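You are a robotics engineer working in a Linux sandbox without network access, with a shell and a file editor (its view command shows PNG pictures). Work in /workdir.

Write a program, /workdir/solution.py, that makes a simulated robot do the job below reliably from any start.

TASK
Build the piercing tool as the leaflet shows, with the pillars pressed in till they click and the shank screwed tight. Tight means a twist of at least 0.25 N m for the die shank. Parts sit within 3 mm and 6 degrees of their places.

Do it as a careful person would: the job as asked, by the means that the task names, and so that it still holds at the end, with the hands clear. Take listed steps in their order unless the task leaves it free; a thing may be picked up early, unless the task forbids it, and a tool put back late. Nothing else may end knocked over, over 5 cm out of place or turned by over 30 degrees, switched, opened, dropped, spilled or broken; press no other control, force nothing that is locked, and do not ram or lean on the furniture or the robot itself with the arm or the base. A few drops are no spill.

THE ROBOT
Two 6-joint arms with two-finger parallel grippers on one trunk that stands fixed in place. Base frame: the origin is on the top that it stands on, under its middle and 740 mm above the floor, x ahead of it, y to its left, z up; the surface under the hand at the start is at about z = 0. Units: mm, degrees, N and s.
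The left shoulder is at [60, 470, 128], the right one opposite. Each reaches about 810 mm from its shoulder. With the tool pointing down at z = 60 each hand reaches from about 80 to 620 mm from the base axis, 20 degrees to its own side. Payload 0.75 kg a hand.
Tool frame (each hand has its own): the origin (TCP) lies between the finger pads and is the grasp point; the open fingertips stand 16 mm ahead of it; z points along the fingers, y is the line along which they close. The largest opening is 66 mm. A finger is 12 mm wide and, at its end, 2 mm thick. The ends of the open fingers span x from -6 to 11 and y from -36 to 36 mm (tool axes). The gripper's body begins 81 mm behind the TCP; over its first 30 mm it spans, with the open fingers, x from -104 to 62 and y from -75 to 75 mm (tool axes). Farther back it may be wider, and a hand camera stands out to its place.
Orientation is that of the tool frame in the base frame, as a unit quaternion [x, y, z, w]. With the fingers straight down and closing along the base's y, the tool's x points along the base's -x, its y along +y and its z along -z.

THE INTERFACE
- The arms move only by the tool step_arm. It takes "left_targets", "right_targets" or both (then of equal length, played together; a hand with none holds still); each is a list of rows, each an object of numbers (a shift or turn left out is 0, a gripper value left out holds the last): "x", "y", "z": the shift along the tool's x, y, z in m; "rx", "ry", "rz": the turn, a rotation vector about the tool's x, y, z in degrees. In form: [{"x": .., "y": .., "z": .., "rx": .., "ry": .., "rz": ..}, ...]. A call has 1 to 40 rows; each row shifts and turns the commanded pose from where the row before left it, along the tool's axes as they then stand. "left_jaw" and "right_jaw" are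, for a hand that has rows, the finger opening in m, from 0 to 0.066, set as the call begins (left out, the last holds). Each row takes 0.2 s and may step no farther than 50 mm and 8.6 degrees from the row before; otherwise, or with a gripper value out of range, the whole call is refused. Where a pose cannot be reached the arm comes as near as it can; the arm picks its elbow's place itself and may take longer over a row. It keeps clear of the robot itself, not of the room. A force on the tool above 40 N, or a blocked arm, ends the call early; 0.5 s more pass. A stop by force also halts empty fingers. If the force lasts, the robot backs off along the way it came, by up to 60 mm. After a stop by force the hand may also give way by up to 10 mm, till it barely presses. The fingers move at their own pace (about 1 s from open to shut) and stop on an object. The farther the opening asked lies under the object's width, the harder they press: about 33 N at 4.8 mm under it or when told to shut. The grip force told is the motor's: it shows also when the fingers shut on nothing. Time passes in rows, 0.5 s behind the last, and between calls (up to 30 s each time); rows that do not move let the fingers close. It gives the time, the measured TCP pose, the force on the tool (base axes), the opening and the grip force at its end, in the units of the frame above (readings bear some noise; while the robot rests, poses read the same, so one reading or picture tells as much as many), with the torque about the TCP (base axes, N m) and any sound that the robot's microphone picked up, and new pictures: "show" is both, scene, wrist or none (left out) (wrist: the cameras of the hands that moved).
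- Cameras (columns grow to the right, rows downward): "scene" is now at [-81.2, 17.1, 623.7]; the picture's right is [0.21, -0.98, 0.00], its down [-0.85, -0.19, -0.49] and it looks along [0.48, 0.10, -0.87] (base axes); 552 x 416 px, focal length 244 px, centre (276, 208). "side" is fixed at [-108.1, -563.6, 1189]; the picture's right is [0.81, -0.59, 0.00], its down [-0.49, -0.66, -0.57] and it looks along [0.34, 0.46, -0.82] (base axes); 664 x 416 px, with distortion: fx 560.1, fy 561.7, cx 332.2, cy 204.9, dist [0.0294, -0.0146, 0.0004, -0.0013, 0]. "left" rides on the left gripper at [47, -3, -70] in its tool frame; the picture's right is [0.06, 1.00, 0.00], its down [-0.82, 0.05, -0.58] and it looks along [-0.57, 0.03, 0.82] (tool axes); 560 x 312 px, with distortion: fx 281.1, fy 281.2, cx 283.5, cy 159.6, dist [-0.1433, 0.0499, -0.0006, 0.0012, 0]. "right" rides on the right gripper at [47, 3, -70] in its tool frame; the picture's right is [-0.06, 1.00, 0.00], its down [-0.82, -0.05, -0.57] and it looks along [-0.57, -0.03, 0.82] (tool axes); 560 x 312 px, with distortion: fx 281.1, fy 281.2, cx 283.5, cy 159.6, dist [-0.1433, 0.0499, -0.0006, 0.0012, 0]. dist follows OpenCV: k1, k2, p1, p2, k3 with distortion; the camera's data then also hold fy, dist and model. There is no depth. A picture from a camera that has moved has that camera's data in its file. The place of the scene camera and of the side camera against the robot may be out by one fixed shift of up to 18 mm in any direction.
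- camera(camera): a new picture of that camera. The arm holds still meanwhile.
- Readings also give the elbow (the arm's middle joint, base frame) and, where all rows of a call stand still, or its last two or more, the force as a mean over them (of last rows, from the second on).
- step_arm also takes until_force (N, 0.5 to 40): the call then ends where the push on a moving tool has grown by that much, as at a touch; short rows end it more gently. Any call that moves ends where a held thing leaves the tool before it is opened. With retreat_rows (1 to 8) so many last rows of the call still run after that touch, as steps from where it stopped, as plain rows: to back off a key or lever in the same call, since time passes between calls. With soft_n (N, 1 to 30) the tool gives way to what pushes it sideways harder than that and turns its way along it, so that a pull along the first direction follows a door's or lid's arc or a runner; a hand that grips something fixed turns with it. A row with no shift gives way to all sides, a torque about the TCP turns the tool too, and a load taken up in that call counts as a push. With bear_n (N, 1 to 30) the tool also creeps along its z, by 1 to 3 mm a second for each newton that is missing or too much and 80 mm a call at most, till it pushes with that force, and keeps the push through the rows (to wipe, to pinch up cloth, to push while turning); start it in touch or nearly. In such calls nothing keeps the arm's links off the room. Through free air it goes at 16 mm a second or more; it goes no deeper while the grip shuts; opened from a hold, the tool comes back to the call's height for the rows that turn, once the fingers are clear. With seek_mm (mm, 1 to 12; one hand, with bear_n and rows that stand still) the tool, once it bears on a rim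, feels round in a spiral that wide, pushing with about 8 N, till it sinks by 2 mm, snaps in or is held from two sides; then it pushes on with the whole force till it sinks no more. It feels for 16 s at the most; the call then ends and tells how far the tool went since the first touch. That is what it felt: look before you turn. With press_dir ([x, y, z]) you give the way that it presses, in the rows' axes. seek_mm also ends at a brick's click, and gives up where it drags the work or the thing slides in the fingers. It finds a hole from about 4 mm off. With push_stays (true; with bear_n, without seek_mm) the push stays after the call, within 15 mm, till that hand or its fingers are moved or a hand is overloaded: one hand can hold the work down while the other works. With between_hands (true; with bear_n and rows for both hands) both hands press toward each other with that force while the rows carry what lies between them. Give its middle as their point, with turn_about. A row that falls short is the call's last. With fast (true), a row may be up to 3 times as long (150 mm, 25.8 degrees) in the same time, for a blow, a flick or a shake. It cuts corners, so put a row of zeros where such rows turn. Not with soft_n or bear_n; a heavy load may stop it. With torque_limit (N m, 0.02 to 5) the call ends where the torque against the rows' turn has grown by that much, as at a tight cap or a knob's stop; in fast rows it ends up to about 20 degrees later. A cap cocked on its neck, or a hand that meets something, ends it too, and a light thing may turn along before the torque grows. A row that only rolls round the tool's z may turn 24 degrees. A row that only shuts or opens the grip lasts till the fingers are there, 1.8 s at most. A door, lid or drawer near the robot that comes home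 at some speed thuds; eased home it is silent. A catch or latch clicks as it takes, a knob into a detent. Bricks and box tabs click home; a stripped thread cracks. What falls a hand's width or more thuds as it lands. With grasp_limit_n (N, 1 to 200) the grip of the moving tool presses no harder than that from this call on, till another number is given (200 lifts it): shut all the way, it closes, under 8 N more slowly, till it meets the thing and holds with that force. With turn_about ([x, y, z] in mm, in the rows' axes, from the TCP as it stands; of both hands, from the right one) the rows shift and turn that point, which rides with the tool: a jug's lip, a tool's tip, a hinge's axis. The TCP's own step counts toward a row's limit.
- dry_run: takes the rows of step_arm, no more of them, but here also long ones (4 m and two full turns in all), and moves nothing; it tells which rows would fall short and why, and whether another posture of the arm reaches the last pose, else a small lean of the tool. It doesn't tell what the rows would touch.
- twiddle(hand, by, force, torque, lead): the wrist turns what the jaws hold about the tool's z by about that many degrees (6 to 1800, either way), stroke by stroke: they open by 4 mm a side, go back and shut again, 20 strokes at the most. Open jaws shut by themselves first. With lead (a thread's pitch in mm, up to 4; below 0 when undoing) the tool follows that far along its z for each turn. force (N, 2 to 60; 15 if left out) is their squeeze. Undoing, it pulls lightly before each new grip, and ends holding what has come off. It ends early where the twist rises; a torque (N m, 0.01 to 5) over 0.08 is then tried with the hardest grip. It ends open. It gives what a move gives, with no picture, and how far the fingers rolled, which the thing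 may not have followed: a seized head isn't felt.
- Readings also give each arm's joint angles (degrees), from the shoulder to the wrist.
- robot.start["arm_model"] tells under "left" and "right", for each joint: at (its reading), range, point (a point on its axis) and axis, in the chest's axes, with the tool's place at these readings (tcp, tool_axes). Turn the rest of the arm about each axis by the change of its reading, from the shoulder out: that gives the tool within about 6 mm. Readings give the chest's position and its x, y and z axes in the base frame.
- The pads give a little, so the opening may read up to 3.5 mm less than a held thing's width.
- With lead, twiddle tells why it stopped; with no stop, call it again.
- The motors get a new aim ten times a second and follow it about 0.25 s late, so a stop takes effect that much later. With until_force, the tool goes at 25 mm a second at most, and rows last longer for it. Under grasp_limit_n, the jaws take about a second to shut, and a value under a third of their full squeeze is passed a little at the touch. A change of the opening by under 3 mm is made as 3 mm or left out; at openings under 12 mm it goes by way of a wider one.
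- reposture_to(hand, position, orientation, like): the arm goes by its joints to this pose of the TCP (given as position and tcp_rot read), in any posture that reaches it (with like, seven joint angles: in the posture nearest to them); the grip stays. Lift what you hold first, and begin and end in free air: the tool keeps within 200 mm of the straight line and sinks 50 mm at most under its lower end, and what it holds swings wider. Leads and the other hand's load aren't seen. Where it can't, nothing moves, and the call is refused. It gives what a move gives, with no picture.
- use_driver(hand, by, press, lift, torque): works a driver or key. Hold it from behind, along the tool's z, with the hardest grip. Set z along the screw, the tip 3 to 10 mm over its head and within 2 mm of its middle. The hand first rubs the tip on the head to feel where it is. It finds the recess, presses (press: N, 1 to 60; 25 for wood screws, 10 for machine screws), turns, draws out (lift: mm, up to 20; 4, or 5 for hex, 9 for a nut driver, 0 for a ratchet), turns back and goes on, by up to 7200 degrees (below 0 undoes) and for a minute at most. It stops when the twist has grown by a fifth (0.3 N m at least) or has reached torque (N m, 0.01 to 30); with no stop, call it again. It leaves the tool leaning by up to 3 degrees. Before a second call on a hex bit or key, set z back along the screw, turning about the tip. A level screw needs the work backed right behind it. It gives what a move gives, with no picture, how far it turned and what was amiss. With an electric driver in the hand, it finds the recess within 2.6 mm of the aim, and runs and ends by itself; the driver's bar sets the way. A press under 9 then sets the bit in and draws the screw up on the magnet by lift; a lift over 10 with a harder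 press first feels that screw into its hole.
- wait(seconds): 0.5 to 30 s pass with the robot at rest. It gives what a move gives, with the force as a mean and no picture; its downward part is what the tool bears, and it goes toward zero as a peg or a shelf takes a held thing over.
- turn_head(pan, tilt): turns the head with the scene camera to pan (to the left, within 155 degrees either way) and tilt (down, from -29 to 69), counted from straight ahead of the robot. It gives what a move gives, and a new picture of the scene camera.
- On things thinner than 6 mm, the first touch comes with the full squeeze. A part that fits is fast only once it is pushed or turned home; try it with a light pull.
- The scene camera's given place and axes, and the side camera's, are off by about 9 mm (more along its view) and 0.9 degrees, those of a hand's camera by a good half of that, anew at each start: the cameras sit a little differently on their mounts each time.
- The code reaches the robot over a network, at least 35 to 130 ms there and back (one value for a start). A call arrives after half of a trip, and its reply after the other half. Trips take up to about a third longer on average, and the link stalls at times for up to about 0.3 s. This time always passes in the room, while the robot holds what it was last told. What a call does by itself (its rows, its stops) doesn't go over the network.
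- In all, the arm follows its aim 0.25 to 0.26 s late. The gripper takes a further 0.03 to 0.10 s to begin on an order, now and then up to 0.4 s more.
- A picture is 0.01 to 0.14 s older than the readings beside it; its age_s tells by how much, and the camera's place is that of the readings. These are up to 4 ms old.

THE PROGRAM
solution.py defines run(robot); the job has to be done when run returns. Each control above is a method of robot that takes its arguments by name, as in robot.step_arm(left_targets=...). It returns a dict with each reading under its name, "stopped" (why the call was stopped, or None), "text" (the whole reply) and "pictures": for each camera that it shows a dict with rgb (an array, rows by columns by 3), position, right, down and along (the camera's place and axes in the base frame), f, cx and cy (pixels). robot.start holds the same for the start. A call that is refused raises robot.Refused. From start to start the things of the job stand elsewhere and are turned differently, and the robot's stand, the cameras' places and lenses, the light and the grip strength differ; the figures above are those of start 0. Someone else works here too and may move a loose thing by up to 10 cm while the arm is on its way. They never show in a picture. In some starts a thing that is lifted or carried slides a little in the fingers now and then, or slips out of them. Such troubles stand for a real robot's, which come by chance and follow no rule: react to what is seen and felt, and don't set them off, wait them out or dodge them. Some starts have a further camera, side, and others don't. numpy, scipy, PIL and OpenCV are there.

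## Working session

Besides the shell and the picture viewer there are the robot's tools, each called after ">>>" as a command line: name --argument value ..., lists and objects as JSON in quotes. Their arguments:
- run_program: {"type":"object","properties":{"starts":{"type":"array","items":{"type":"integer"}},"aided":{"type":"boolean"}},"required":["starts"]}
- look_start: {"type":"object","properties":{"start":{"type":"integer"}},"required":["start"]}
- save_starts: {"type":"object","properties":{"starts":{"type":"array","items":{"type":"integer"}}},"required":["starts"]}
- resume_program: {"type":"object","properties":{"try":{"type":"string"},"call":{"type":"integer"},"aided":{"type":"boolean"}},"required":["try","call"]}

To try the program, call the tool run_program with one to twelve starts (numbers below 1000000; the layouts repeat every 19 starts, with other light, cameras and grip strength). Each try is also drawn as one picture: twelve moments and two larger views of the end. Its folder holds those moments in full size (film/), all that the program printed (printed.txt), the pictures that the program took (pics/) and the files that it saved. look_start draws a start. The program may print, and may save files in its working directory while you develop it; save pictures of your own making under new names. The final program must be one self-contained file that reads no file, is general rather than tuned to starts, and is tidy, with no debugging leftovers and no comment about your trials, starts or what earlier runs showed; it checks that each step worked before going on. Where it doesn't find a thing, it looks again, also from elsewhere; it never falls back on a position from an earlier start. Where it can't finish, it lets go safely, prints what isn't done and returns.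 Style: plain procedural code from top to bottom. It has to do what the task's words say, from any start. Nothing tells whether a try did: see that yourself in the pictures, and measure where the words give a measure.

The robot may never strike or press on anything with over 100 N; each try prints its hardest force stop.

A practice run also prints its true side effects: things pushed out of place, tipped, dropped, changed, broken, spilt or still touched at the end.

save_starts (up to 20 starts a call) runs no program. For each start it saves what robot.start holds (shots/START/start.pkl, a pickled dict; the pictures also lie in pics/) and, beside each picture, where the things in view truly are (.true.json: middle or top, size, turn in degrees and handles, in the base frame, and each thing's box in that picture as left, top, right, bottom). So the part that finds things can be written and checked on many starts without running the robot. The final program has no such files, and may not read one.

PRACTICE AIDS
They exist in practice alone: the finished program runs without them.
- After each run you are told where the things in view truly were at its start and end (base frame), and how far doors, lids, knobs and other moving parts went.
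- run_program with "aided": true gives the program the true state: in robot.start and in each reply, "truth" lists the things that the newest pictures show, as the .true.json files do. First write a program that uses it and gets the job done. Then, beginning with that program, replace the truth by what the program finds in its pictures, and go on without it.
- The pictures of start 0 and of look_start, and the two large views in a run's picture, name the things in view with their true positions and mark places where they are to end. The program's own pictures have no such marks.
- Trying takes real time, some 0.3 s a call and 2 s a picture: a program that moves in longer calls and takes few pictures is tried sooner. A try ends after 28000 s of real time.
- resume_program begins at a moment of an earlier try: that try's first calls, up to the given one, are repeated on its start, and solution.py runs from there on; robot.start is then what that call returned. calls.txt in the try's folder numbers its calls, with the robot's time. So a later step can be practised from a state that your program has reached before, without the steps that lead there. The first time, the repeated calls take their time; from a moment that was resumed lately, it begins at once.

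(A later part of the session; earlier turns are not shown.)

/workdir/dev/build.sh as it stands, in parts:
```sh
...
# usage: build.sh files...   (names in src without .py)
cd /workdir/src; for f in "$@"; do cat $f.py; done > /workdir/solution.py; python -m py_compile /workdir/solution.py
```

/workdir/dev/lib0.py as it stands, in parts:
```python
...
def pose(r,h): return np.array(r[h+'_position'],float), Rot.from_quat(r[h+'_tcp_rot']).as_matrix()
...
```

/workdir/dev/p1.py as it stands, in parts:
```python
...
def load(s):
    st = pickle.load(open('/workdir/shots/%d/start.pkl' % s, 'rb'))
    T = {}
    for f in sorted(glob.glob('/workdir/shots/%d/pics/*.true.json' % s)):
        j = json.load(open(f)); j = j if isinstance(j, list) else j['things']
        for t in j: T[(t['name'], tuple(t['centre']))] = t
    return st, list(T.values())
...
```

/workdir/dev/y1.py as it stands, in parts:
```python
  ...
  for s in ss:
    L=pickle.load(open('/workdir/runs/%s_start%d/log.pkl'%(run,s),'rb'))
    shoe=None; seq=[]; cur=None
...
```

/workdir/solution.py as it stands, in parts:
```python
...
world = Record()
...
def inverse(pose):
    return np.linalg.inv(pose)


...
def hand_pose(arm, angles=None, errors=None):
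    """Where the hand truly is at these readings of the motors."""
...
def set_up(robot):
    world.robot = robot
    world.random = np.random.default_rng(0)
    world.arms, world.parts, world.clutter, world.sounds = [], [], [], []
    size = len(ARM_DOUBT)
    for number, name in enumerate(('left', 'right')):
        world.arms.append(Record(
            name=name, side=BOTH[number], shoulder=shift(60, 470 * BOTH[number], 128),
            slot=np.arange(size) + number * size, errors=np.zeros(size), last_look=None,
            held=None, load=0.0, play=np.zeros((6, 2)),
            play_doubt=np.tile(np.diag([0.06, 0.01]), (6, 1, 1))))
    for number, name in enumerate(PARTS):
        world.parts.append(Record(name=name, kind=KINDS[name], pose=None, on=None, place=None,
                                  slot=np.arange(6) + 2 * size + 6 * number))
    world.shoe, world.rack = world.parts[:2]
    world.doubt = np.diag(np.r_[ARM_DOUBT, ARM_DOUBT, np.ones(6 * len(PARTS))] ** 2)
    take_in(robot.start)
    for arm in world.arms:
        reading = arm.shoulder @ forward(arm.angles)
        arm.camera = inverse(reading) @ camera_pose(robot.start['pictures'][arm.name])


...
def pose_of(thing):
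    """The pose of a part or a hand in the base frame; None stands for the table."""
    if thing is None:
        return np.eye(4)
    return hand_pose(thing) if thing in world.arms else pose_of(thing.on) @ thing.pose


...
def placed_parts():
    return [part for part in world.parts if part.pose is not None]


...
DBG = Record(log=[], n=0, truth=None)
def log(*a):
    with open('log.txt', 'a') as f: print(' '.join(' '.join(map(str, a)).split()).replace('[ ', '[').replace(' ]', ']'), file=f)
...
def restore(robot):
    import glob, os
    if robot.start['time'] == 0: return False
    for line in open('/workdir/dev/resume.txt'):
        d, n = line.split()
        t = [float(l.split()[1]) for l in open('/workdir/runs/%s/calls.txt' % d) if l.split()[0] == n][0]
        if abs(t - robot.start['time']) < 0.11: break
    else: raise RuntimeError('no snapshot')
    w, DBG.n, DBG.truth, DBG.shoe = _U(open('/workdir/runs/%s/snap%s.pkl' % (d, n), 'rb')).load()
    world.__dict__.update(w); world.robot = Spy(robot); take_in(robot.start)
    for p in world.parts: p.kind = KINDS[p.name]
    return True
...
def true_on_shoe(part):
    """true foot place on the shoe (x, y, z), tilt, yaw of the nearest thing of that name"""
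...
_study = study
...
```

View /workdir/v/a.png

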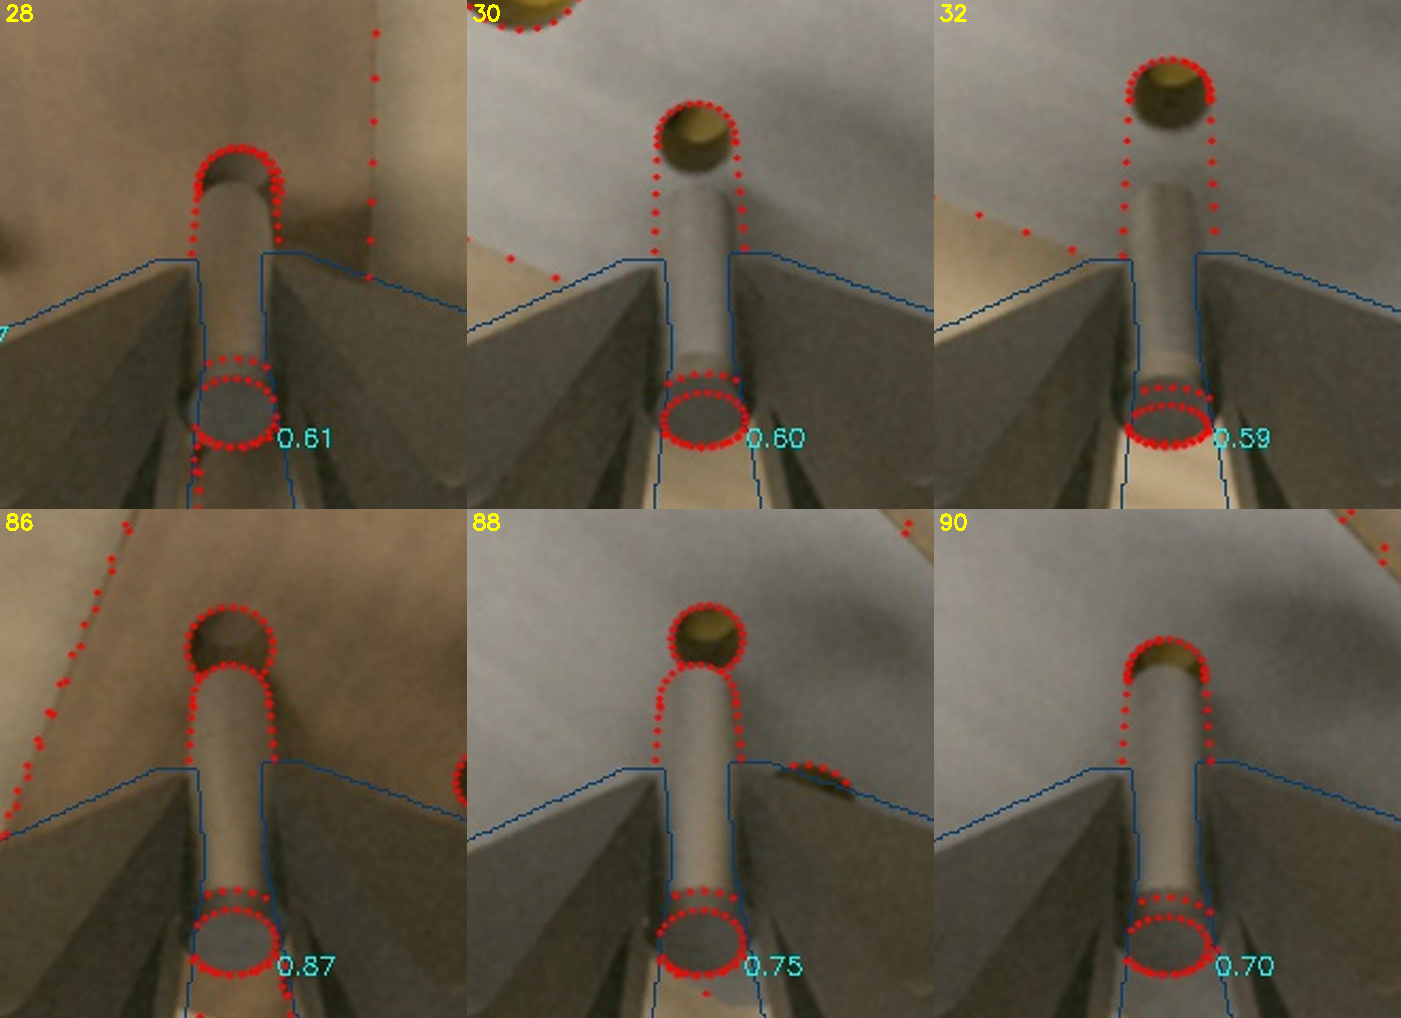

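```bash
cd /workdir; awk '/==== plate/,/placed/' runs/020_start0/log.txt | grep -v "^SNAP" | cut -c1-150 | sed -n '9,75p'
```

```text
532 r n4 [202. -121. 19.] miss [-1.2 0.1 -0.8] F [-2. -1. 1.] w 66.1
533 r n2 [203. -119. 19.] miss [0.2 -0.3 -1.] F [-3. -0. -0.] w 66.1
closed 49.7
535 r n4 [204. -119. 32.] miss [0.9 -0.9 -1.6] F [-0. 0. -9.] w 49.7 push -1.0
536 LOOK r [-0.7 -0.2 -0.1 0. -0.1 -0.] err [1.3 1. -0.5] z 13 tilt 0/0.4 yaw 4.0/4.4 shoe:1.00/0.8/1.2 rack:1.00/1.1/0.8 plate:0.76/2.8/0.7 shank:0.8
537 r n27 miss [2.4 1.7 -3.7] F [-7. 0. -8.] w 49.7 foot [-2.9 -0.7 114.3] err [0.1 -0.2 0.3] z 113 tilt 1/1.0 yaw 0.0/0.1
538 LOOK r [-0.1 0. 0.1 0. 0. -0.1] err [-0.1 -0. 0.3] z 113 tilt 1/1.0 yaw 0.0/0.2 plate:0.68/0.7/0.3 punch:0.93/1.7/0.6
539 r n6 miss [2.1 1.2 -2.4] F [6. -1. -7.] w 49.7 foot [-2.5 -0.2 92.6] err [-0.4 0.2 0.6] z 91 tilt 1/0.9 yaw -1.0/-0.2
540 LOOK r [-0. 0.2 -0.2 -0. 0. 0.] err [-0.3 -0.1 0.9] z 92 tilt 1/1.0 yaw -1.0/-0.2 plate:0.70/0.6/1.2 punch:0.92/0.9/0.5
541 r n3 miss [1.1 1. -1.2] F [8. 1. -6.] w 49.7 foot [-1.5 -0.5 89.8] err [-0.4 -0.2 0.8] z 89 tilt 1/0.8 yaw -1.0/-0.3
542 r n2 miss [0.2 0.7 -1.3] F [5. -1. -6.] w 49.7 foot [-0.5 -0.6 89.7] err [-0.5 0.6 0.7] z 89 tilt 0/0.7 yaw -1.0/-0.1
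543 r n2 miss [0.2 0.7 -0.9] F [5. 0. -8.] w 49.7 foot [-0.5 -0.6 90.1] err [-0.4 -0.4 0.1] z 89 tilt 0/0.7 yaw -1.0/-0.1
544 r n4 miss [0.1 0.5 1.] F [7. -1. -7.] w 49.7 push 0.0 foot [-0.4 -0.5 87.] err [-0.3 -0.3 1.] z 86 tilt 0/0.7 yaw -1.0/-0.1
545 r n2 miss [0.2 0.3 0.7] F [4. 0. -5.] w 49.7 push 1.0 foot [-0.4 -0.2 85.1] err [-0.2 -0. 0.1] z 84 tilt 0/0.7 yaw -1.0/-0.2
546 r n2 miss [0.8 0.1 2.] F [-2. -0. 1.] w 49.7 push 1.0 foot [-0.9 0.3 84.6] err [-0.6 -0.6 0.6] z 83 tilt 1/0.7 yaw -1.0/-0.2
547 r n2 miss [0.8 0.1 2.5] F [-1. -1. 1.] w 49.7 push 1.0 foot [-0.9 0.3 84.6] err [-0.6 -0.6 0.6] z 83 tilt 1/0.7 yaw -1.0/-0.2
548 r n10 miss [0.8 0.3 1.3] F [1. -1. 3.] w 49.7 push 2.5 foot [-0.8 0.2 84.4] err [-0.7 0.2 0.4] z 82 tilt 1/0.4 yaw -1.0/-0.1
549 r n2 miss [0.7 0.1 2.5] F [6. -0. -1.] w 49.7 push 1.0 foot [-0.8 0.3 84.4] err [-0.6 0.2 0.4] z 82 tilt 1/0.6 yaw -1.0/-0.1
550 r n10 miss [0.5 0.3 1.1] F [2. -2. 3.] w 49.7 push 2.5 foot [-0.6 0. 84.] err [-0.5 -0.2 1.] z 81 tilt 2/0.7 yaw 0.0/0.2
551 r n10 miss [0.4 0.1 1.2] F [0. 1. 0.] w 49.7 push 2.5 foot [-0.5 0.2 83.7] err [-0.3 0. 0.7] z 80 tilt 2/0.8 yaw 0.0/0.1
552 LOOK r [0. -0.3 0.2 0. 0. -0.1] err [-0. 0.3 0.5] z 80 tilt 2/1.7 yaw 0.0/0.3 plate:0.67/1.7/1.0 pillar:0.56/1.3/0.6 punch:0.94/0.8/0.9
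553 r n10 miss [-0.7 0.5 -1.3] F [1. -1. -1.] w 49.7 push 4.0 foot [0.5 -0.4 80.7] err [-0.6 0.1 0.7] z 80 tilt 1/1.3 yaw 0.0/0.5
554 LOOK r [0.1 -0.2 0.1 0. 0. 0.1] err [-0.6 0.3 0.5] z 80 tilt 1/1.1 yaw 0.0/0.4 plate:0.69/1.6/0.5 pillar:0.61/0.8/1.0 punch:0.91/0.6/0.8
threaded
555 r n3 miss [-0. 0.1 4.2] F [-3. -0. -4.] w 49.7 push 1.0 foot [-0.1 0.1 80.7] err [-0.1 -0.2 -0.3] z 80 tilt 1/1.0 yaw 0.0/0.2
556 r n10 miss [-0.3 -0.2 -0.9] F [-3. 1. -5.] w 49.7 push 2.5 foot [0.5 0.2 78.3] err [0.4 0.9 0.3] z 75 tilt 2/0.8 yaw 0.0/0.4
557 r n3 miss [0.1 -0.4 1.7] F [-5. -0. -4.] w 49.7 push 1.0 foot [0. 0.5 76.] err [-0. 0.3 0.] z 70 tilt 4/0.7 yaw 0.0/0.3
558 r n3 miss [0.5 -0.3 3.] F [-0. 0. 2.] w 49.7 push 1.0 foot [-0.4 0.6 75.] err [0.6 0.5 0.] z 68 tilt 4/0.7 yaw 0.0/0.3
559 r n3 miss [0.7 -0.3 4.] F [-1. 1. 3.] w 49.7 push 1.0 foot [-0.5 0.8 75.] err [0.5 0.6 -0.] z 68 tilt 4/0.7 yaw 0.0/0.1
560 r n10 miss [0.9 -0.3 1.2] F [0. 1. 5.] w 49.7 push 2.5 foot [-0.7 0.8 74.7] err [0.4 0.7 -0.3] z 68 tilt 4/0.8 yaw 0.0/0.4
561 r n10 miss [0.6 -0.4 1.5] F [4. 0. -1.] w 49.7 push 2.5 foot [-0.4 0.8 74.7] err [0.7 0.6 -0.3] z 68 tilt 4/0.9 yaw 0.0/0.5
562 LOOK r [0. -0.1 -0. -0. -0. -0.] err [-0. 0.7 -0.4] z 68 tilt 4/4.0 yaw 0.0/0.3 plate:0.71/1.8/2.8 bush:0.57/0.7/0.2 pillar:0.64/0.6/0.6 punch:0.8
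563 r n10 miss [0.3 -0.4 1.1] F [6. 1. 1.] w 49.7 push 4.0 foot [-0. 0.7 74.2] err [-0.2 0.4 0.2] z 68 tilt 4/1.2 yaw 0.0/0.4
564 r n10 miss [0.5 -0.4 1.4] F [1. -0. 5.] w 49.7 push 4.0 foot [-0.2 0.8 74.1] err [0.7 0.5 0.1] z 68 tilt 4/1.1 yaw 0.0/0.5
565 LOOK r [-0.1 0. -0.2 0. 0. -0.] err [0.1 0.4 0.3] z 68 tilt 4/3.9 yaw 0.0/0.5 plate:0.68/1.8/2.2 bush:0.48/0.9/0.8 pillar:0.65/0.7/0.7 punch:0.90/
566 r n10 miss [0.5 0. 1.1] F [4. 0. 2.] w 49.7 push 6.0 foot [-0.3 0.5 73.9] err [0.5 0.2 -0.1] z 68 tilt 4/1.6 yaw 0.0/0.6
567 LOOK r [-0.1 0. -0.1 -0. -0. 0.1] err [-1. 0. 0.1] z 68 tilt 4/3.8 yaw 0.0/0.4 plate:0.66/1.8/2.0 bush:0.71/0.9/0.8 pillar:0.71/0.7/0.7 punch:0.87
568 r n10 miss [0. 0.1 1.1] F [6. 2. 7.] w 49.7 push 8.0 foot [0.1 0.3 73.7] err [-0.2 -0.2 -0.3] z 68 tilt 4/1.8 yaw 0.0/0.6
569 LOOK r [-0.3 -0.1 0.2 -0. -0. -0.] err [-1.1 -0.1 -0.1] z 68 tilt 4/3.8 yaw 0.0/0.5 plate:0.61/1.8/1.9 pillar:0.27/5.4/0.8 bush:0.58/0.8/0.8 pilla
570 r n3 miss [0.6 -0.1 0.6] F [8. -1. -9.] w 49.7 push -1.0 foot [-0.7 0.5 78.1] err [-0.6 0.3 0.1] z 77 tilt 1/0.8 yaw -1.0/-0.1
571 LOOK r [0.3 -0.1 0.3 0. 0. 0.] err [-0.6 0.4 -0.2] z 77 tilt 1/0.9 yaw -1.0/-0.1 plate:0.61/1.9/0.6 pillar:0.27/5.7/0.9 pillar:0.68/0.9/1.5 punch:
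572 r n3 miss [1.1 -0.4 1.2] F [3. 0. -3.] w 49.7 foot [-0.8 1. 77.1] err [-0.8 0.8 0.1] z 76 tilt 1/0.7 yaw -1.0/-0.1
573 r n3 miss [0.4 -0.3 0.6] F [4. 1. -2.] w 49.7 push 1.0 foot [-0.4 0.5 73.8] err [-0.3 0.3 -0.2] z 69 tilt 3/0.7 yaw -1.0/-0.1
574 r n3 miss [0.7 -0.3 3.7] F [1. -0. 3.] w 49.7 push 1.0 foot [-0.5 0.7 73.5] err [0.7 0.6 -0.5] z 68 tilt 4/0.8 yaw -1.0/-0.1
575 r n10 miss [0.3 -0.2 1.5] F [2. -0. 2.] w 49.7 push 2.5 foot [-0.3 0.5 73.5] err [-0.1 0.2 -0.5] z 68 tilt 4/1.2 yaw -1.0/-0.1
576 r n10 miss [0.3 -0.2 1.4] F [3. 0. -1.] w 49.7 push 2.5 foot [-0.2 0.6 73.4] err [-0. 0.2 -0.6] z 68 tilt 4/1.2 yaw -1.0/-0.0
577 LOOK r [-0.3 0.1 0. 0. -0. -0.] err [-1. 0.2 -0.5] z 68 tilt 4/3.5 yaw -1.0/-0.0 plate:0.66/1.9/2.6 pillar:0.43/6.1/0.8 bush:0.47/0.7/0.5 pillar:0
578 r n10 miss [0.7 -0.1 1.9] F [10. 2. -1.] w 49.7 push 4.0 foot [-0.5 0.7 73.9] err [-0.7 1.3 -0.1] z 68 tilt 4/1.5 yaw 0.0/0.2
579 r n10 miss [0.8 -0.3 1.2] F [4. 2. 4.] w 49.7 push 4.0 foot [-0.6 0.9 73.6] err [-0.6 0.6 -0.4] z 68 tilt 3/1.1 yaw -1.0/-0.0
580 LOOK r [0.1 0.1 -0.1 0.1 -0. -0.1] err [-1.1 0.4 -0.4] z 68 tilt 3/3.3 yaw -1.0/0.1 plate:0.61/2.0/2.1 pillar:0.46/4.8/0.4 bush:0.75/0.8/0.7 pilla
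581 r n10 miss [0.1 0.3 1.3] F [8. 1. 0.] w 49.7 push 6.0 foot [-0.1 0.2 73.3] err [-0.4 0.6 0.3] z 68 tilt 4/2.0 yaw 0.0/0.4
582 LOOK r [0.1 -0.2 -0.1 0. -0. 0.1] err [-0.3 0.8 -1.2] z 68 tilt 4/2.3 yaw 0.0/0.4 plate:0.69/2.7/3.0 pillar:0.41/4.4/1.2 bush:0.74/0.8/0.5 pillar:
583 r n10 miss [0. -0.3 1.4] F [6. 2. 6.] w 49.7 push 8.0 foot [0.2 0.7 71.7] err [-0.1 1.1 -1.3] z 68 tilt 4/1.9 yaw 0.0/0.6
584 LOOK r [-0.2 0.1 -0. -0. -0. -0.] err [-0.2 1. -2.] z 68 tilt 4/2.0 yaw 0.0/0.6 plate:0.62/2.6/1.8 pillar:0.40/4.4/1.0 bush:0.61/0.6/0.6 pillar:0.
585 r n3 miss [0.2 -0.6 -1.9] F [4. 1. -13.] w 49.7 push -1.0 foot [0.1 0.8 72.6] err [0.1 0.5 -2.4] z 70 tilt 3/1.0 yaw -1.0/-0.1
586 r n10 miss [0.5 -0.5 0.7] F [1. -1. -12.] w 49.7 push -2.0 foot [-0.3 0.8 75.3] err [-0.3 0.6 -1.7] z 74 tilt 2/0.5 yaw -1.0/-0.5
587 LOOK r [-0. 0.1 0.1 -0. 0. 0.] err [-0.5 0.4 1.1] z 74 tilt 2/2.6 yaw -1.0/-0.3 plate:0.65/11.3/1.2 pillar:0.29/4.6/0.4 pillar:0.50/0.6/0.3 punch:
588 r n4 miss [0.8 -0.4 1.7] F [2. 0. -2.] w 49.7 foot [-0.6 0.9 74.8] err [-0.5 0.7 0.8] z 71 tilt 3/0.7 yaw -1.0/-0.4
589 r n3 miss [0.6 -0.5 3.1] F [1. -0. -1.] w 49.7 push 1.0 foot [-0.3 0.9 73.9] err [-0.2 0.6 0.9] z 69 tilt 3/0.8 yaw -1.0/-0.3
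590 r n3 miss [0.6 -0.6 4.] F [1. 1. 0.] w 49.7 push 1.0 foot [-0.3 0.9 73.9] err [-0.2 0.7 0.9] z 69 tilt 3/0.8 yaw -1.0/-0.4
591 r n10 miss [0.2 -0.4 1.3] F [0. 1. 1.] w 49.7 push 2.5 foot [0. 0.7 73.7] err [0.1 0.4 0.7] z 69 tilt 3/1.0 yaw -1.0/-0.2
592 r n10 miss [0.3 -0.5 1.5] F [-1. -0. -0.] w 49.7 push 2.5 foot [0.1 0.8 73.7] err [0.1 0.5 0.7] z 69 tilt 3/1.0 yaw -1.0/-0.2
593 LOOK r [-0.1 0.1 0. 0. -0. 0.1] err [-0.4 0.4 -1.] z 69 tilt 3/1.1 yaw -1.0/-0.3 plate:0.59/18.2/0.7 pillar:0.70/3.6/0.4 pillar:0.65/0.7/0.1 bush:
594 r n10 miss [0.2 -0. 1.4] F [2. 2. 4.] w 49.7 push 4.0 foot [-0.1 0.3 71.9] err [-0.3 0. -1.1] z 69 tilt 3/1.2 yaw 0.0/0.1
595 r n10 miss [0.3 -0.2 1.5] F [5. 1. 3.] w 49.7 push 4.0 foot [-0.1 0.6 71.9] err [-0.3 0.3 -1.1] z 69 tilt 3/1.3 yaw -1.0/-0.1
596 LOOK r [0. -0.1 0. -0. -0. 0.] err [-0.5 0.3 0.1] z 69 tilt 3/3.0 yaw 0.0/-0.2 plate:0.77/3.5/3.0 pillar:0.51/3.4/0.8 punch:0.64/0.7/0.3
597 r n10 miss [-0.1 -0.2 1.2] F [8. 2. 1.] w 49.7 push 6.0 foot [0.3 0.5 72.9] err [0.1 0. -0.1] z 68 tilt 3/1.7 yaw 0.0/0.2
```

```bash
cd /workdir; awk '/==== plate/,/placed/' runs/020_start3/log.txt | cut -c1-150 | sed -n '9,60p'; echo; grep -B6 "TROUBLE the right" runs/020_start0/log.txt | cut -c1-150
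```

```text
closed 49.8
456 l n4 [93. 159. 30.] miss [-1.4 -0.1 -2.1] F [-0. -0. -9.] w 49.8 push -1.0
457 LOOK l [-0. 0. 0.1 -0. -0. 0.] err [0.1 -1.1 0.2] z 13 tilt 0/0.3 yaw 58.0/57.7 plate:0.79/3.3/1.0
458 l n35 miss [-0.9 2.4 -3.2] F [1. -0. -5.] w 49.8 foot [-2.5 0.5 114.8] err [0.6 0.1 0.8] z 114 tilt 0/0.5 yaw 0.0/0.5
459 LOOK l [-0.3 0.1 0.5 0.1 -0.1 0.2] err [0.8 0.1 0.1] z 114 tilt 0/0.5 yaw 0.0/0.3 rack:0.98/1.3/0.5 plate:0.79/0.8/0.4 punch:1.00/0.4/0.6
460 l n6 miss [0.3 -0.7 -0.6] F [0. 0. -5.] w 49.8 foot [0.7 -0.2 94.4] err [0.8 -0. 0.4] z 94 tilt 1/0.7 yaw 0.0/0.2
461 LOOK l [-0.1 -0.1 0.2 -0. 0. -0.] err [0.8 -0.3 0.1] z 93 tilt 1/0.6 yaw 0.0/0.3 rack:0.96/0.6/0.5 plate:0.79/0.7/0.4 punch:0.91/0.4/0.8
462 l n3 miss [-0.7 0.1 -1.] F [0. 1. -6.] w 49.8 foot [-0.6 -0.5 90.] err [0.6 -0.3 -0.] z 89 tilt 1/0.6 yaw 0.0/0.6
463 l n2 miss [-0.8 -0.4 -0.9] F [-2. -1. -8.] w 49.8 foot [-0.2 -1. 90.1] err [0.9 -0.7 0.1] z 89 tilt 1/0.6 yaw 0.0/0.1
464 l n2 miss [0.2 -0.4 -0.7] F [-1. -1. -8.] w 49.8 foot [0.5 -0. 90.3] err [0.5 0.1 0.3] z 90 tilt 0/0.4 yaw 0.0/0.1
465 l n4 miss [-0.6 -0.1 0.6] F [1. -0. -4.] w 49.8 push 0.0 foot [-0.3 -0.5 86.6] err [0.8 -0.3 -0.4] z 86 tilt 0/0.4 yaw 0.0/0.1
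466 l n2 miss [-0. -0.1 1.] F [-1. -1. 3.] w 49.8 push 1.0 foot [0.1 -0.1 85.1] err [0.1 -0. 0.1] z 85 tilt 0/0.3 yaw 0.0/0.1
467 l n2 miss [0. -0.1 2.5] F [-1. -1. 5.] w 49.8 push 1.0 foot [0.1 -0.1 85.1] err [0.1 -0. 0.1] z 85 tilt 0/0.3 yaw 0.0/0.1
468 l n10 miss [0.2 -0.2 1.4] F [-0. -1. 8.] w 49.8 push 2.5 foot [0.3 0. 84.9] err [0.3 0.1 -0.1] z 85 tilt 0/0.3 yaw 0.0/0.1
469 l n2 miss [0.2 -0.2 2.5] F [-0. -1. 6.] w 49.8 push 1.0 foot [0.2 0. 84.9] err [0.2 0.1 -0.1] z 85 tilt 0/0.3 yaw 0.0/0.1
470 l n10 miss [0.3 -0. 1.5] F [-1. -2. 8.] w 49.8 push 2.5 foot [0.3 0.2 84.9] err [0.2 0.3 -0.1] z 85 tilt 0/0.6 yaw 0.0/0.1
471 l n10 miss [0.4 -0.2 1.5] F [0. 0. 8.] w 49.8 push 2.5 foot [0.4 0.3 84.9] err [0.3 0.3 -0.1] z 85 tilt 0/0.6 yaw 0.0/0.1
472 LOOK l [-0.1 0.2 0.1 -0. -0. 0.] err [0.5 0.6 -0.1] z 85 tilt 0/0.2 yaw 0.0/0.1 rack:0.93/0.5/0.5 plate:0.78/1.9/0.5 pillar:0.45/1.1/0.8 punch:0.9
473 l n10 miss [0.7 -0.3 1.5] F [2. -0. 7.] w 49.8 push 4.0 foot [0.7 0.4 84.9] err [0.6 0.4 -0.1] z 85 tilt 0/0.3 yaw 0.0/0.2
474 l n10 miss [0.8 -0.3 1.5] F [2. -1. 6.] w 49.8 push 4.0 foot [0.7 0.5 84.9] err [0.6 0.5 -0.1] z 85 tilt 0/0.5 yaw 0.0/0.4
475 LOOK l [-0.1 -0. 0. -0. -0. 0.] err [0.7 0.4 -0.1] z 85 tilt 0/0.0 yaw 0.0/0.3 rack:1.00/0.4/0.6 plate:0.76/2.0/0.5 pillar:0.46/0.8/0.3 punch:0.96
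476 LOOK l [-0. -0. 0.1 0. 0. 0.] err [0.7 0.4 -0.1] z 85 tilt 0/0.1 yaw 0.0/0.3 rack:0.98/0.3/0.6 plate:0.76/1.8/0.2 pillar:0.50/0.7/0.3 punch:0.93/0
477 l n3 miss [-1.3 0.2 -1.5] F [0. -0. -9.] w 49.8 push -1.0 foot [-0.9 -1.1 88.5] err [1. 0.3 -0.5] z 88 tilt 0/0.3 yaw 0.0/0.4
478 l n10 miss [-0.2 -0.1 0.8] F [-1. 0. -7.] w 49.8 push -2.0 foot [0. -0.2 90.8] err [1. -0. -0.2] z 91 tilt 0/0.1 yaw 0.0/0.3
479 l n3 miss [-1.6 -0. -1.9] F [0. 0. -9.] w 49.8 foot [-0.9 -1.4 93.1] err [1. 0. 0.1] z 92 tilt 0/0.5 yaw 0.0/0.3
480 LOOK l [0. 0. 0. -0. 0. -0.1] err [1.1 0.1 0.2] z 93 tilt 0/0.5 yaw 0.0/0.4 rack:0.89/0.5/0.3 plate:0.76/0.7/0.2 punch:0.94/0.3/0.7
481 l n3 miss [-0.1 -0.1 0.3] F [-3. 0. -6.] w 49.8 foot [0.1 -0.1 91.3] err [1.1 0.1 -0.7] z 91 tilt 0/0.4 yaw 0.0/0.5
482 l n4 miss [-0.7 -0.5 0.1] F [0. 1. -6.] w 49.8 push 0.0 foot [-0. -0.9 86.1] err [0.8 0.4 0.1] z 86 tilt 0/0.5 yaw 0.0/0.4
483 l n2 miss [-0.6 -0.4 1.3] F [-1. 0. 1.] w 49.8 push 1.0 foot [-0. -0.7 84.9] err [0.8 0.6 -0.1] z 85 tilt 0/0.4 yaw 0.0/0.2
484 l n2 miss [-0.4 -0.4 2.5] F [-2. -1. 5.] w 49.8 push 1.0 foot [0.1 -0.5 84.9] err [1. -0.3 -0.1] z 85 tilt 0/0.3 yaw 0.0/0.2
485 l n10 miss [-0. 0.4 1.3] F [-1. -1. 6.] w 49.8 push 2.5 foot [-0.3 0.2 84.7] err [0.6 0.4 -0.3] z 85 tilt 0/0.6 yaw 0.0/0.2
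486 l n2 miss [0.1 0.2 2.5] F [-0. 1. 5.] w 49.8 push 1.0 foot [-0.1 0.3 84.7] err [0.8 0.5 -0.3] z 85 tilt 0/0.4 yaw 0.0/0.2
487 l n10 miss [0.3 0.1 1.3] F [-0. 0. 6.] w 49.8 push 2.5 foot [0.1 0.3 84.5] err [0. 0.3 -0.5] z 85 tilt 0/0.4 yaw 0.0/0.4
488 l n10 miss [0.7 -0.1 1.5] F [0. 1. 6.] w 49.8 push 2.5 foot [0.6 0.5 84.5] err [0.4 0.5 -0.5] z 85 tilt 0/0.5 yaw 0.0/0.2
489 LOOK l [-0.2 0.1 -0.2 -0. -0. -0.] err [0.7 0.6 -0.3] z 85 tilt 0/0.1 yaw 0.0/0.2 rack:0.98/0.5/1.1 plate:0.75/1.9/0.3 pillar:0.51/0.8/0.7 punch:0
490 l n10 miss [0. -1.1 -3.4] F [4. -2. -4.] w 49.8 push 4.0 foot [0.9 -0.6 79.8] err [0.7 0.3 -0.2] z 79 tilt 0/0.2 yaw 0.0/0.2
491 LOOK l [0.1 -0.1 0.1 -0. 0. 0.1] err [0.7 0.2 -0.4] z 79 tilt 0/0.3 yaw 0.0/0.1 rack:0.98/0.4/0.6 plate:0.77/1.8/0.3 pillar:0.46/0.8/0.7 punch:0.9
threaded
492 l n3 miss [-0.3 -0.9 0.3] F [1. -1. -5.] w 49.8 push 1.0 foot [0.6 -0.7 75.8] err [0.5 0.2 -0.2] z 76 tilt 0/0.3 yaw 0.0/-0.1
493 l n3 miss [-0.3 -1. 0.2] F [1. -1. -5.] w 49.8 push 1.0 foot [0.6 -0.8 72.] err [0.6 0.1 0.] z 72 tilt 0/0.3 yaw 0.0/0.1
494 l n3 miss [-0.1 -0.7 1.1] F [2. -1. -5.] w 49.8 push 1.0 foot [0.5 -0.4 69.3] err [0.4 0.5 -0.7] z 69 tilt 0/0.3 yaw 0.0/0.1
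495 l n2 miss [-0.1 -0.7 0.8] F [3. -1. -4.] w 49.8 push 1.0 foot [0.5 -0.4 69.] err [0.4 0.5 0.] z 69 tilt 0/0.3 yaw 0.0/0.1
496 l n10 miss [-0.3 -0.7 0.6] F [1. -2. 4.] w 49.8 push 2.5 foot [0.4 -0.7 68.8] err [0.3 0.3 -0.2] z 69 tilt 0/0.1 yaw 0.0/-0.1
498 l n7 [329. 205. 131.] miss [-0.1 0.1 1.4] F [-1. -1. -2.] w 58.8
499 l n33 [273. 206. 133.] miss [-0.3 -0.8 2.4] F [0. 1. 1.] w 65.8
500 LOOK l [0.4 0.1 -0.1 -0.1 -0. -0.1] shoe:1.00/1.2/0.2 rack:1.00/0.6/0.6 block:0.87/0.4/0.6 bridge:0.93/0.4/1.1 plate:0.88/3.1/1.4 spring:0.93/0.3/
501 l n34 [328. 263. 130.] miss [-0.7 0.2 -0.6] F [0. -0. 1.] w 65.8
502 LOOK l [-0.2 0. -0.1 0.1 0.1 0.] shoe:1.00/1.1/0.2 rack:0.99/0.5/0.5 plate:0.84/1.1/1.6 pillar:0.84/0.4/0.2 bush:0.81/0.4/0.7 punch:0.86/0.2/0.3 p
placed plate tilt 0 h 68.8 [-0.4 -0.73 69.39] err [-0.5 0.3 0.4] z 69 tilt 0/0.3 yaw 0.0/-0.0

262 r n3 miss [-0.3 -0.3 -2.4] F [1. -0. -1.] w 17.1 push 1.0 foot [64.7 -0. 11.7] ?
263 r n3 miss [-0.7 -0.2 -1.5] F [-3. 1. 2.] w 17.1 push 1.0 foot [64.8 -0.1 6.2] ?
264 r n2 miss [-0.4 -0.2 0.7] F [-6. 1. -1.] w 17.1 push 1.0 foot [64.8 -0.1 6.3] ?
265 r n2 miss [-0.4 -0.1 0.7] F [3. 1. 2.] w 17.1 push 2.5 foot [64.6 -0.1 6.2] ?
266 r n5 miss [-0.2 -0.2 0.6] F [4. -0. 4.] w 17.1 push 2.5 foot [64.5 -0.1 6.2] ?
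267 LOOK r [0.1 -0.1 0.1 0.1 0.1 -0.1] ? shoe:0.64/1.0/0.9 bridge:0.92/0.7/1.4 dowel:0.65/0.5/0.4 pillar:0.54/4.0/0.5 bush:0.80/0.7/0.8
TROUBLE the right hand cannot reach
```

View /workdir/v/m6.png

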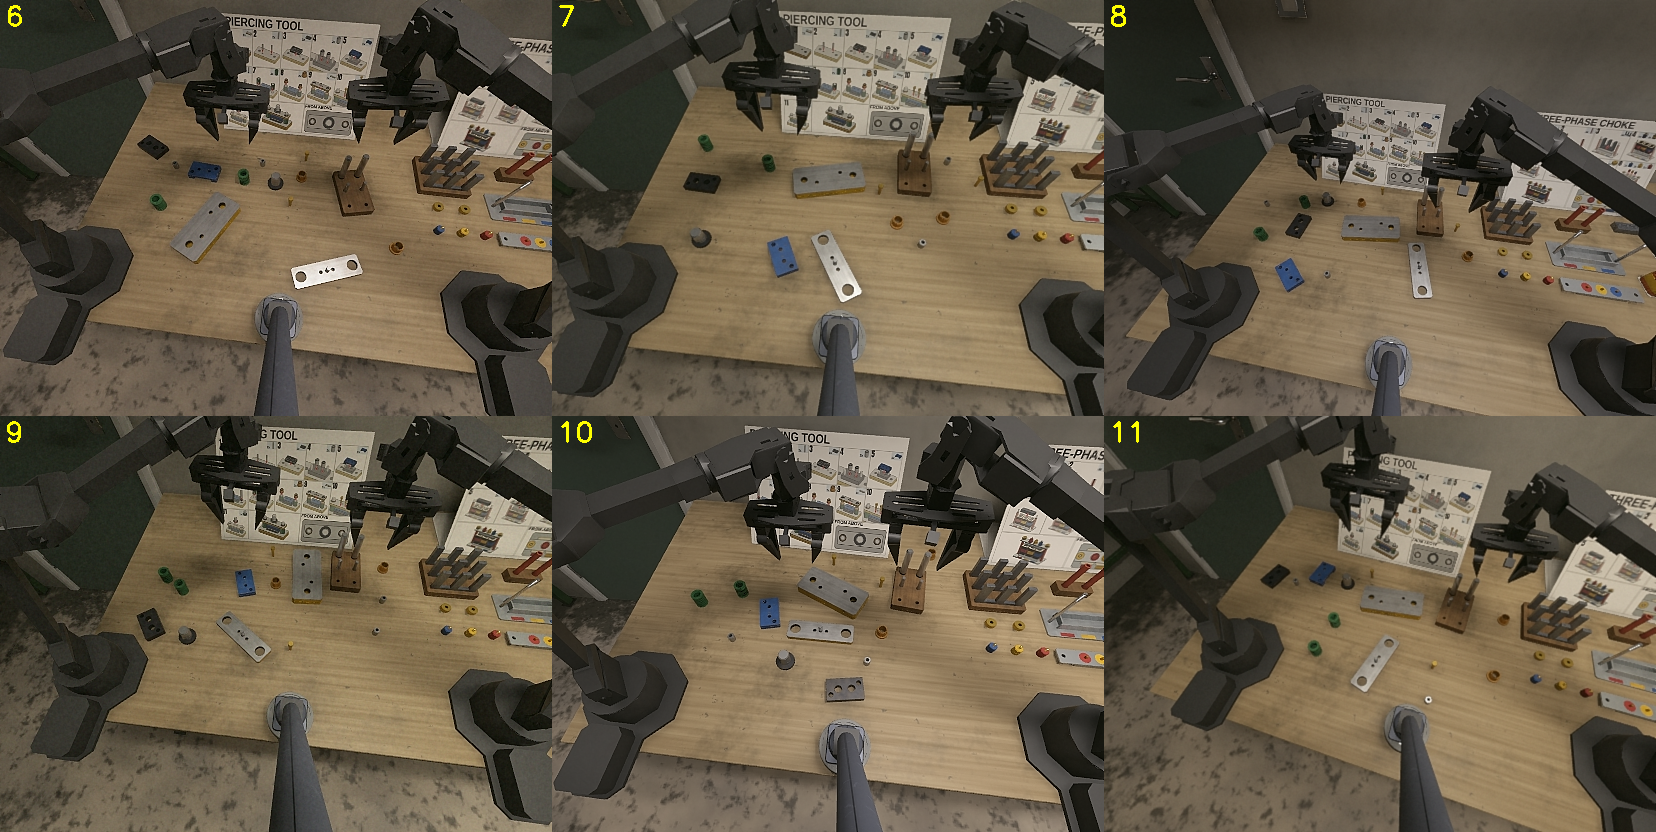

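```bash
cd /workdir; cat runs/020_start1/pics/008_left.json | tr -d ' \n' | head -c 600; echo; cat > dev/replay.py <<'EOF'
"""replay.py RUN : replays a run with its own program and dumps every look with a held part to dev/held/RUN.pkl"""
import sys, os, glob, json, pickle, numpy as np, cv2, tempfile
run = sys.argv[1]; D = '/workdir/runs/' + run
L = pickle.load(open(D + '/log.pkl', 'rb'))
files = sorted(glob.glob(D + '/pics/*.png'), key=lambda f: (int(os.path.basename(f).split('_')[0]), f))
def picture(f):
    j = json.load(open(f[:-4] + '.json')); j['rgb'] = cv2.imread(f)[:, :, ::-1].copy(); j['file'] = f; return j
first = [f for f in files if os.path.basename(f).startswith('000_')]; rest = [f for f in files if f not in first]
start = pickle.load(open('/workdir/shots/%d/start.pkl' % int(run.split('start')[1]), 'rb'))
class End(BaseException): pass
class Fake:
    Refused = KeyError
    def __init__(s): s.start = start; s.n = 0
    def __getattr__(s, name):
        def call(**kw):
            if s.n >= len(L): raise End()
            e = L[s.n]; s.n += 1; assert e['call'] == name and e['kw'].get('show') == kw.get('show'), (s.n, name, e['call'])
            r = dict(e['r']); r['pictures'] = {}
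            if kw.get('show'):
                f = rest.pop(0); r['pictures'][os.path.basename(f)[:-4].split('_')[1]] = picture(f)
            return r
        return call
os.chdir(tempfile.mkdtemp())
exec(open(D + '/solution.py').read())
if 'truth' not in start:
    T = {}
    for f in sorted(glob.glob('/workdir/shots/%s/pics/*.true.json' % run.split('start')[1])):
        for t in json.load(open(f))['things']: T[(t['name'], tuple(t['centre']))] = t
    start['truth'] = pickle.load(open(D + '/start_truth.pkl', 'rb')) if os.path.exists(D + '/start_truth.pkl') else list(T.values())
OUT = []
def study(arm, view):
    if arm.held:
        part = arm.held; into = inverse(hand_pose(arm) @ arm.camera); sl = np.ix_(part.slot, part.slot)
        rec = dict(n=DBG.n, file=world.reply['pictures'][arm.name]['file'], camera=arm.camera, opening=arm.opening, name=part.name, pose=part.pose.copy(), doubt=world.doubt[sl].copy(), hand=hand_pose(arm))
    _study(arm, view)
    if arm.held:
        into = inverse(hand_pose(arm) @ arm.camera)
        rec.update(after=part.pose.copy(), hand=hand_pose(arm), others=[(p.name, into @ pose_of(p)) for p in placed_parts() if p is not part], truth=true_on_shoe(part))
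        OUT.append(rec)
snapshot = lambda tag='': None
dump = lambda: None
try: globals()['run'](Fake())
except (End, AssertionError, Trouble) as e: print('ended', repr(e))
os.makedirs('/workdir/dev/held', exist_ok=True)
pickle.dump(OUT, open('/workdir/dev/held/%s.pkl' % os.path.basename(D), 'wb')); print(D, len(OUT), DBG.n, len(L))
EOF
time python dev/replay.py 020_start1
```

```text
{"position":[267.5,126.1,288.2],"right":[0.8235,0.5673,-0.0093],"down":[0.4067,-0.5786,0.7069],"along":[0.3957,-0.5859,-0.7072],"f":281.1,"cx":283.5,"cy":159.6,"fy":281.2,"dist":[-0.1433,0.0499,-0.0006,0.0012,0],"model":"radial","age_s":0.028}Traceback (most recent call last):
  File "/workdir/dev/replay.py", line 27, in <module>
    for f in sorted(glob.glob('/workdir/shots/%s/pics/*.true.json' % run.split('start')[1])):
                                                                     ^^^^^^^^^
AttributeError: 'function' object has no attribute 'split'

real	0m0.664s
user	0m0.704s
sys	0m0.063s
```

```bash
cd /workdir; sed -i "s/run.split('start')\[1\]/sys.argv[1].split('start')[1]/g" dev/replay.py; time python dev/replay.py 020_start1
```

```text
TROUBLE 210 the left hand cannot reach
/workdir/runs/020_start1 45 210 210
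real	0m17.875s
user	0m25.588s
sys	0m0.221s
```

```bash
cd /workdir; export OMP_NUM_THREADS=1; (for r in 020_start0 019_start0 019_start4 019_start6 018_start1 018_start2; do python dev/replay.py $r 2>&1 | tail -2; done > /tmp/a.txt & for r in 020_start3 020_start15 019_start7 019_start10 019_start12 018_start5; do python dev/replay.py $r 2>&1 | tail -2; done > /tmp/b.txt; wait; cat /tmp/a.txt /tmp/b.txt)
```

```text
ended Trouble('the right hand cannot reach')
/workdir/runs/020_start0 97 637 637
/workdir/runs/019_start0 24 271 271
/workdir/runs/019_start4 26 281 281
ended AssertionError((335, 'step_arm', 'step_arm'))
/workdir/runs/019_start6 35 334 396
  File "<string>", line 1151, in run
AttributeError: 'Record' object has no attribute 'arm'
  File "<string>", line 1151, in run
AttributeError: 'Record' object has no attribute 'arm'
TROUBLE 503 no hand can take the punch to its place
/workdir/runs/020_start3 70 503 503
TROUBLE 549 the left hand cannot reach
/workdir/runs/020_start15 102 549 549
ended AssertionError((29, 'step_arm', 'step_arm'))
/workdir/runs/019_start7 0 28 317
/workdir/runs/019_start10 28 297 297
/workdir/runs/019_start12 24 276 276
  File "<string>", line 1151, in run
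AttributeError: 'Record' object has no attribute 'arm'
```

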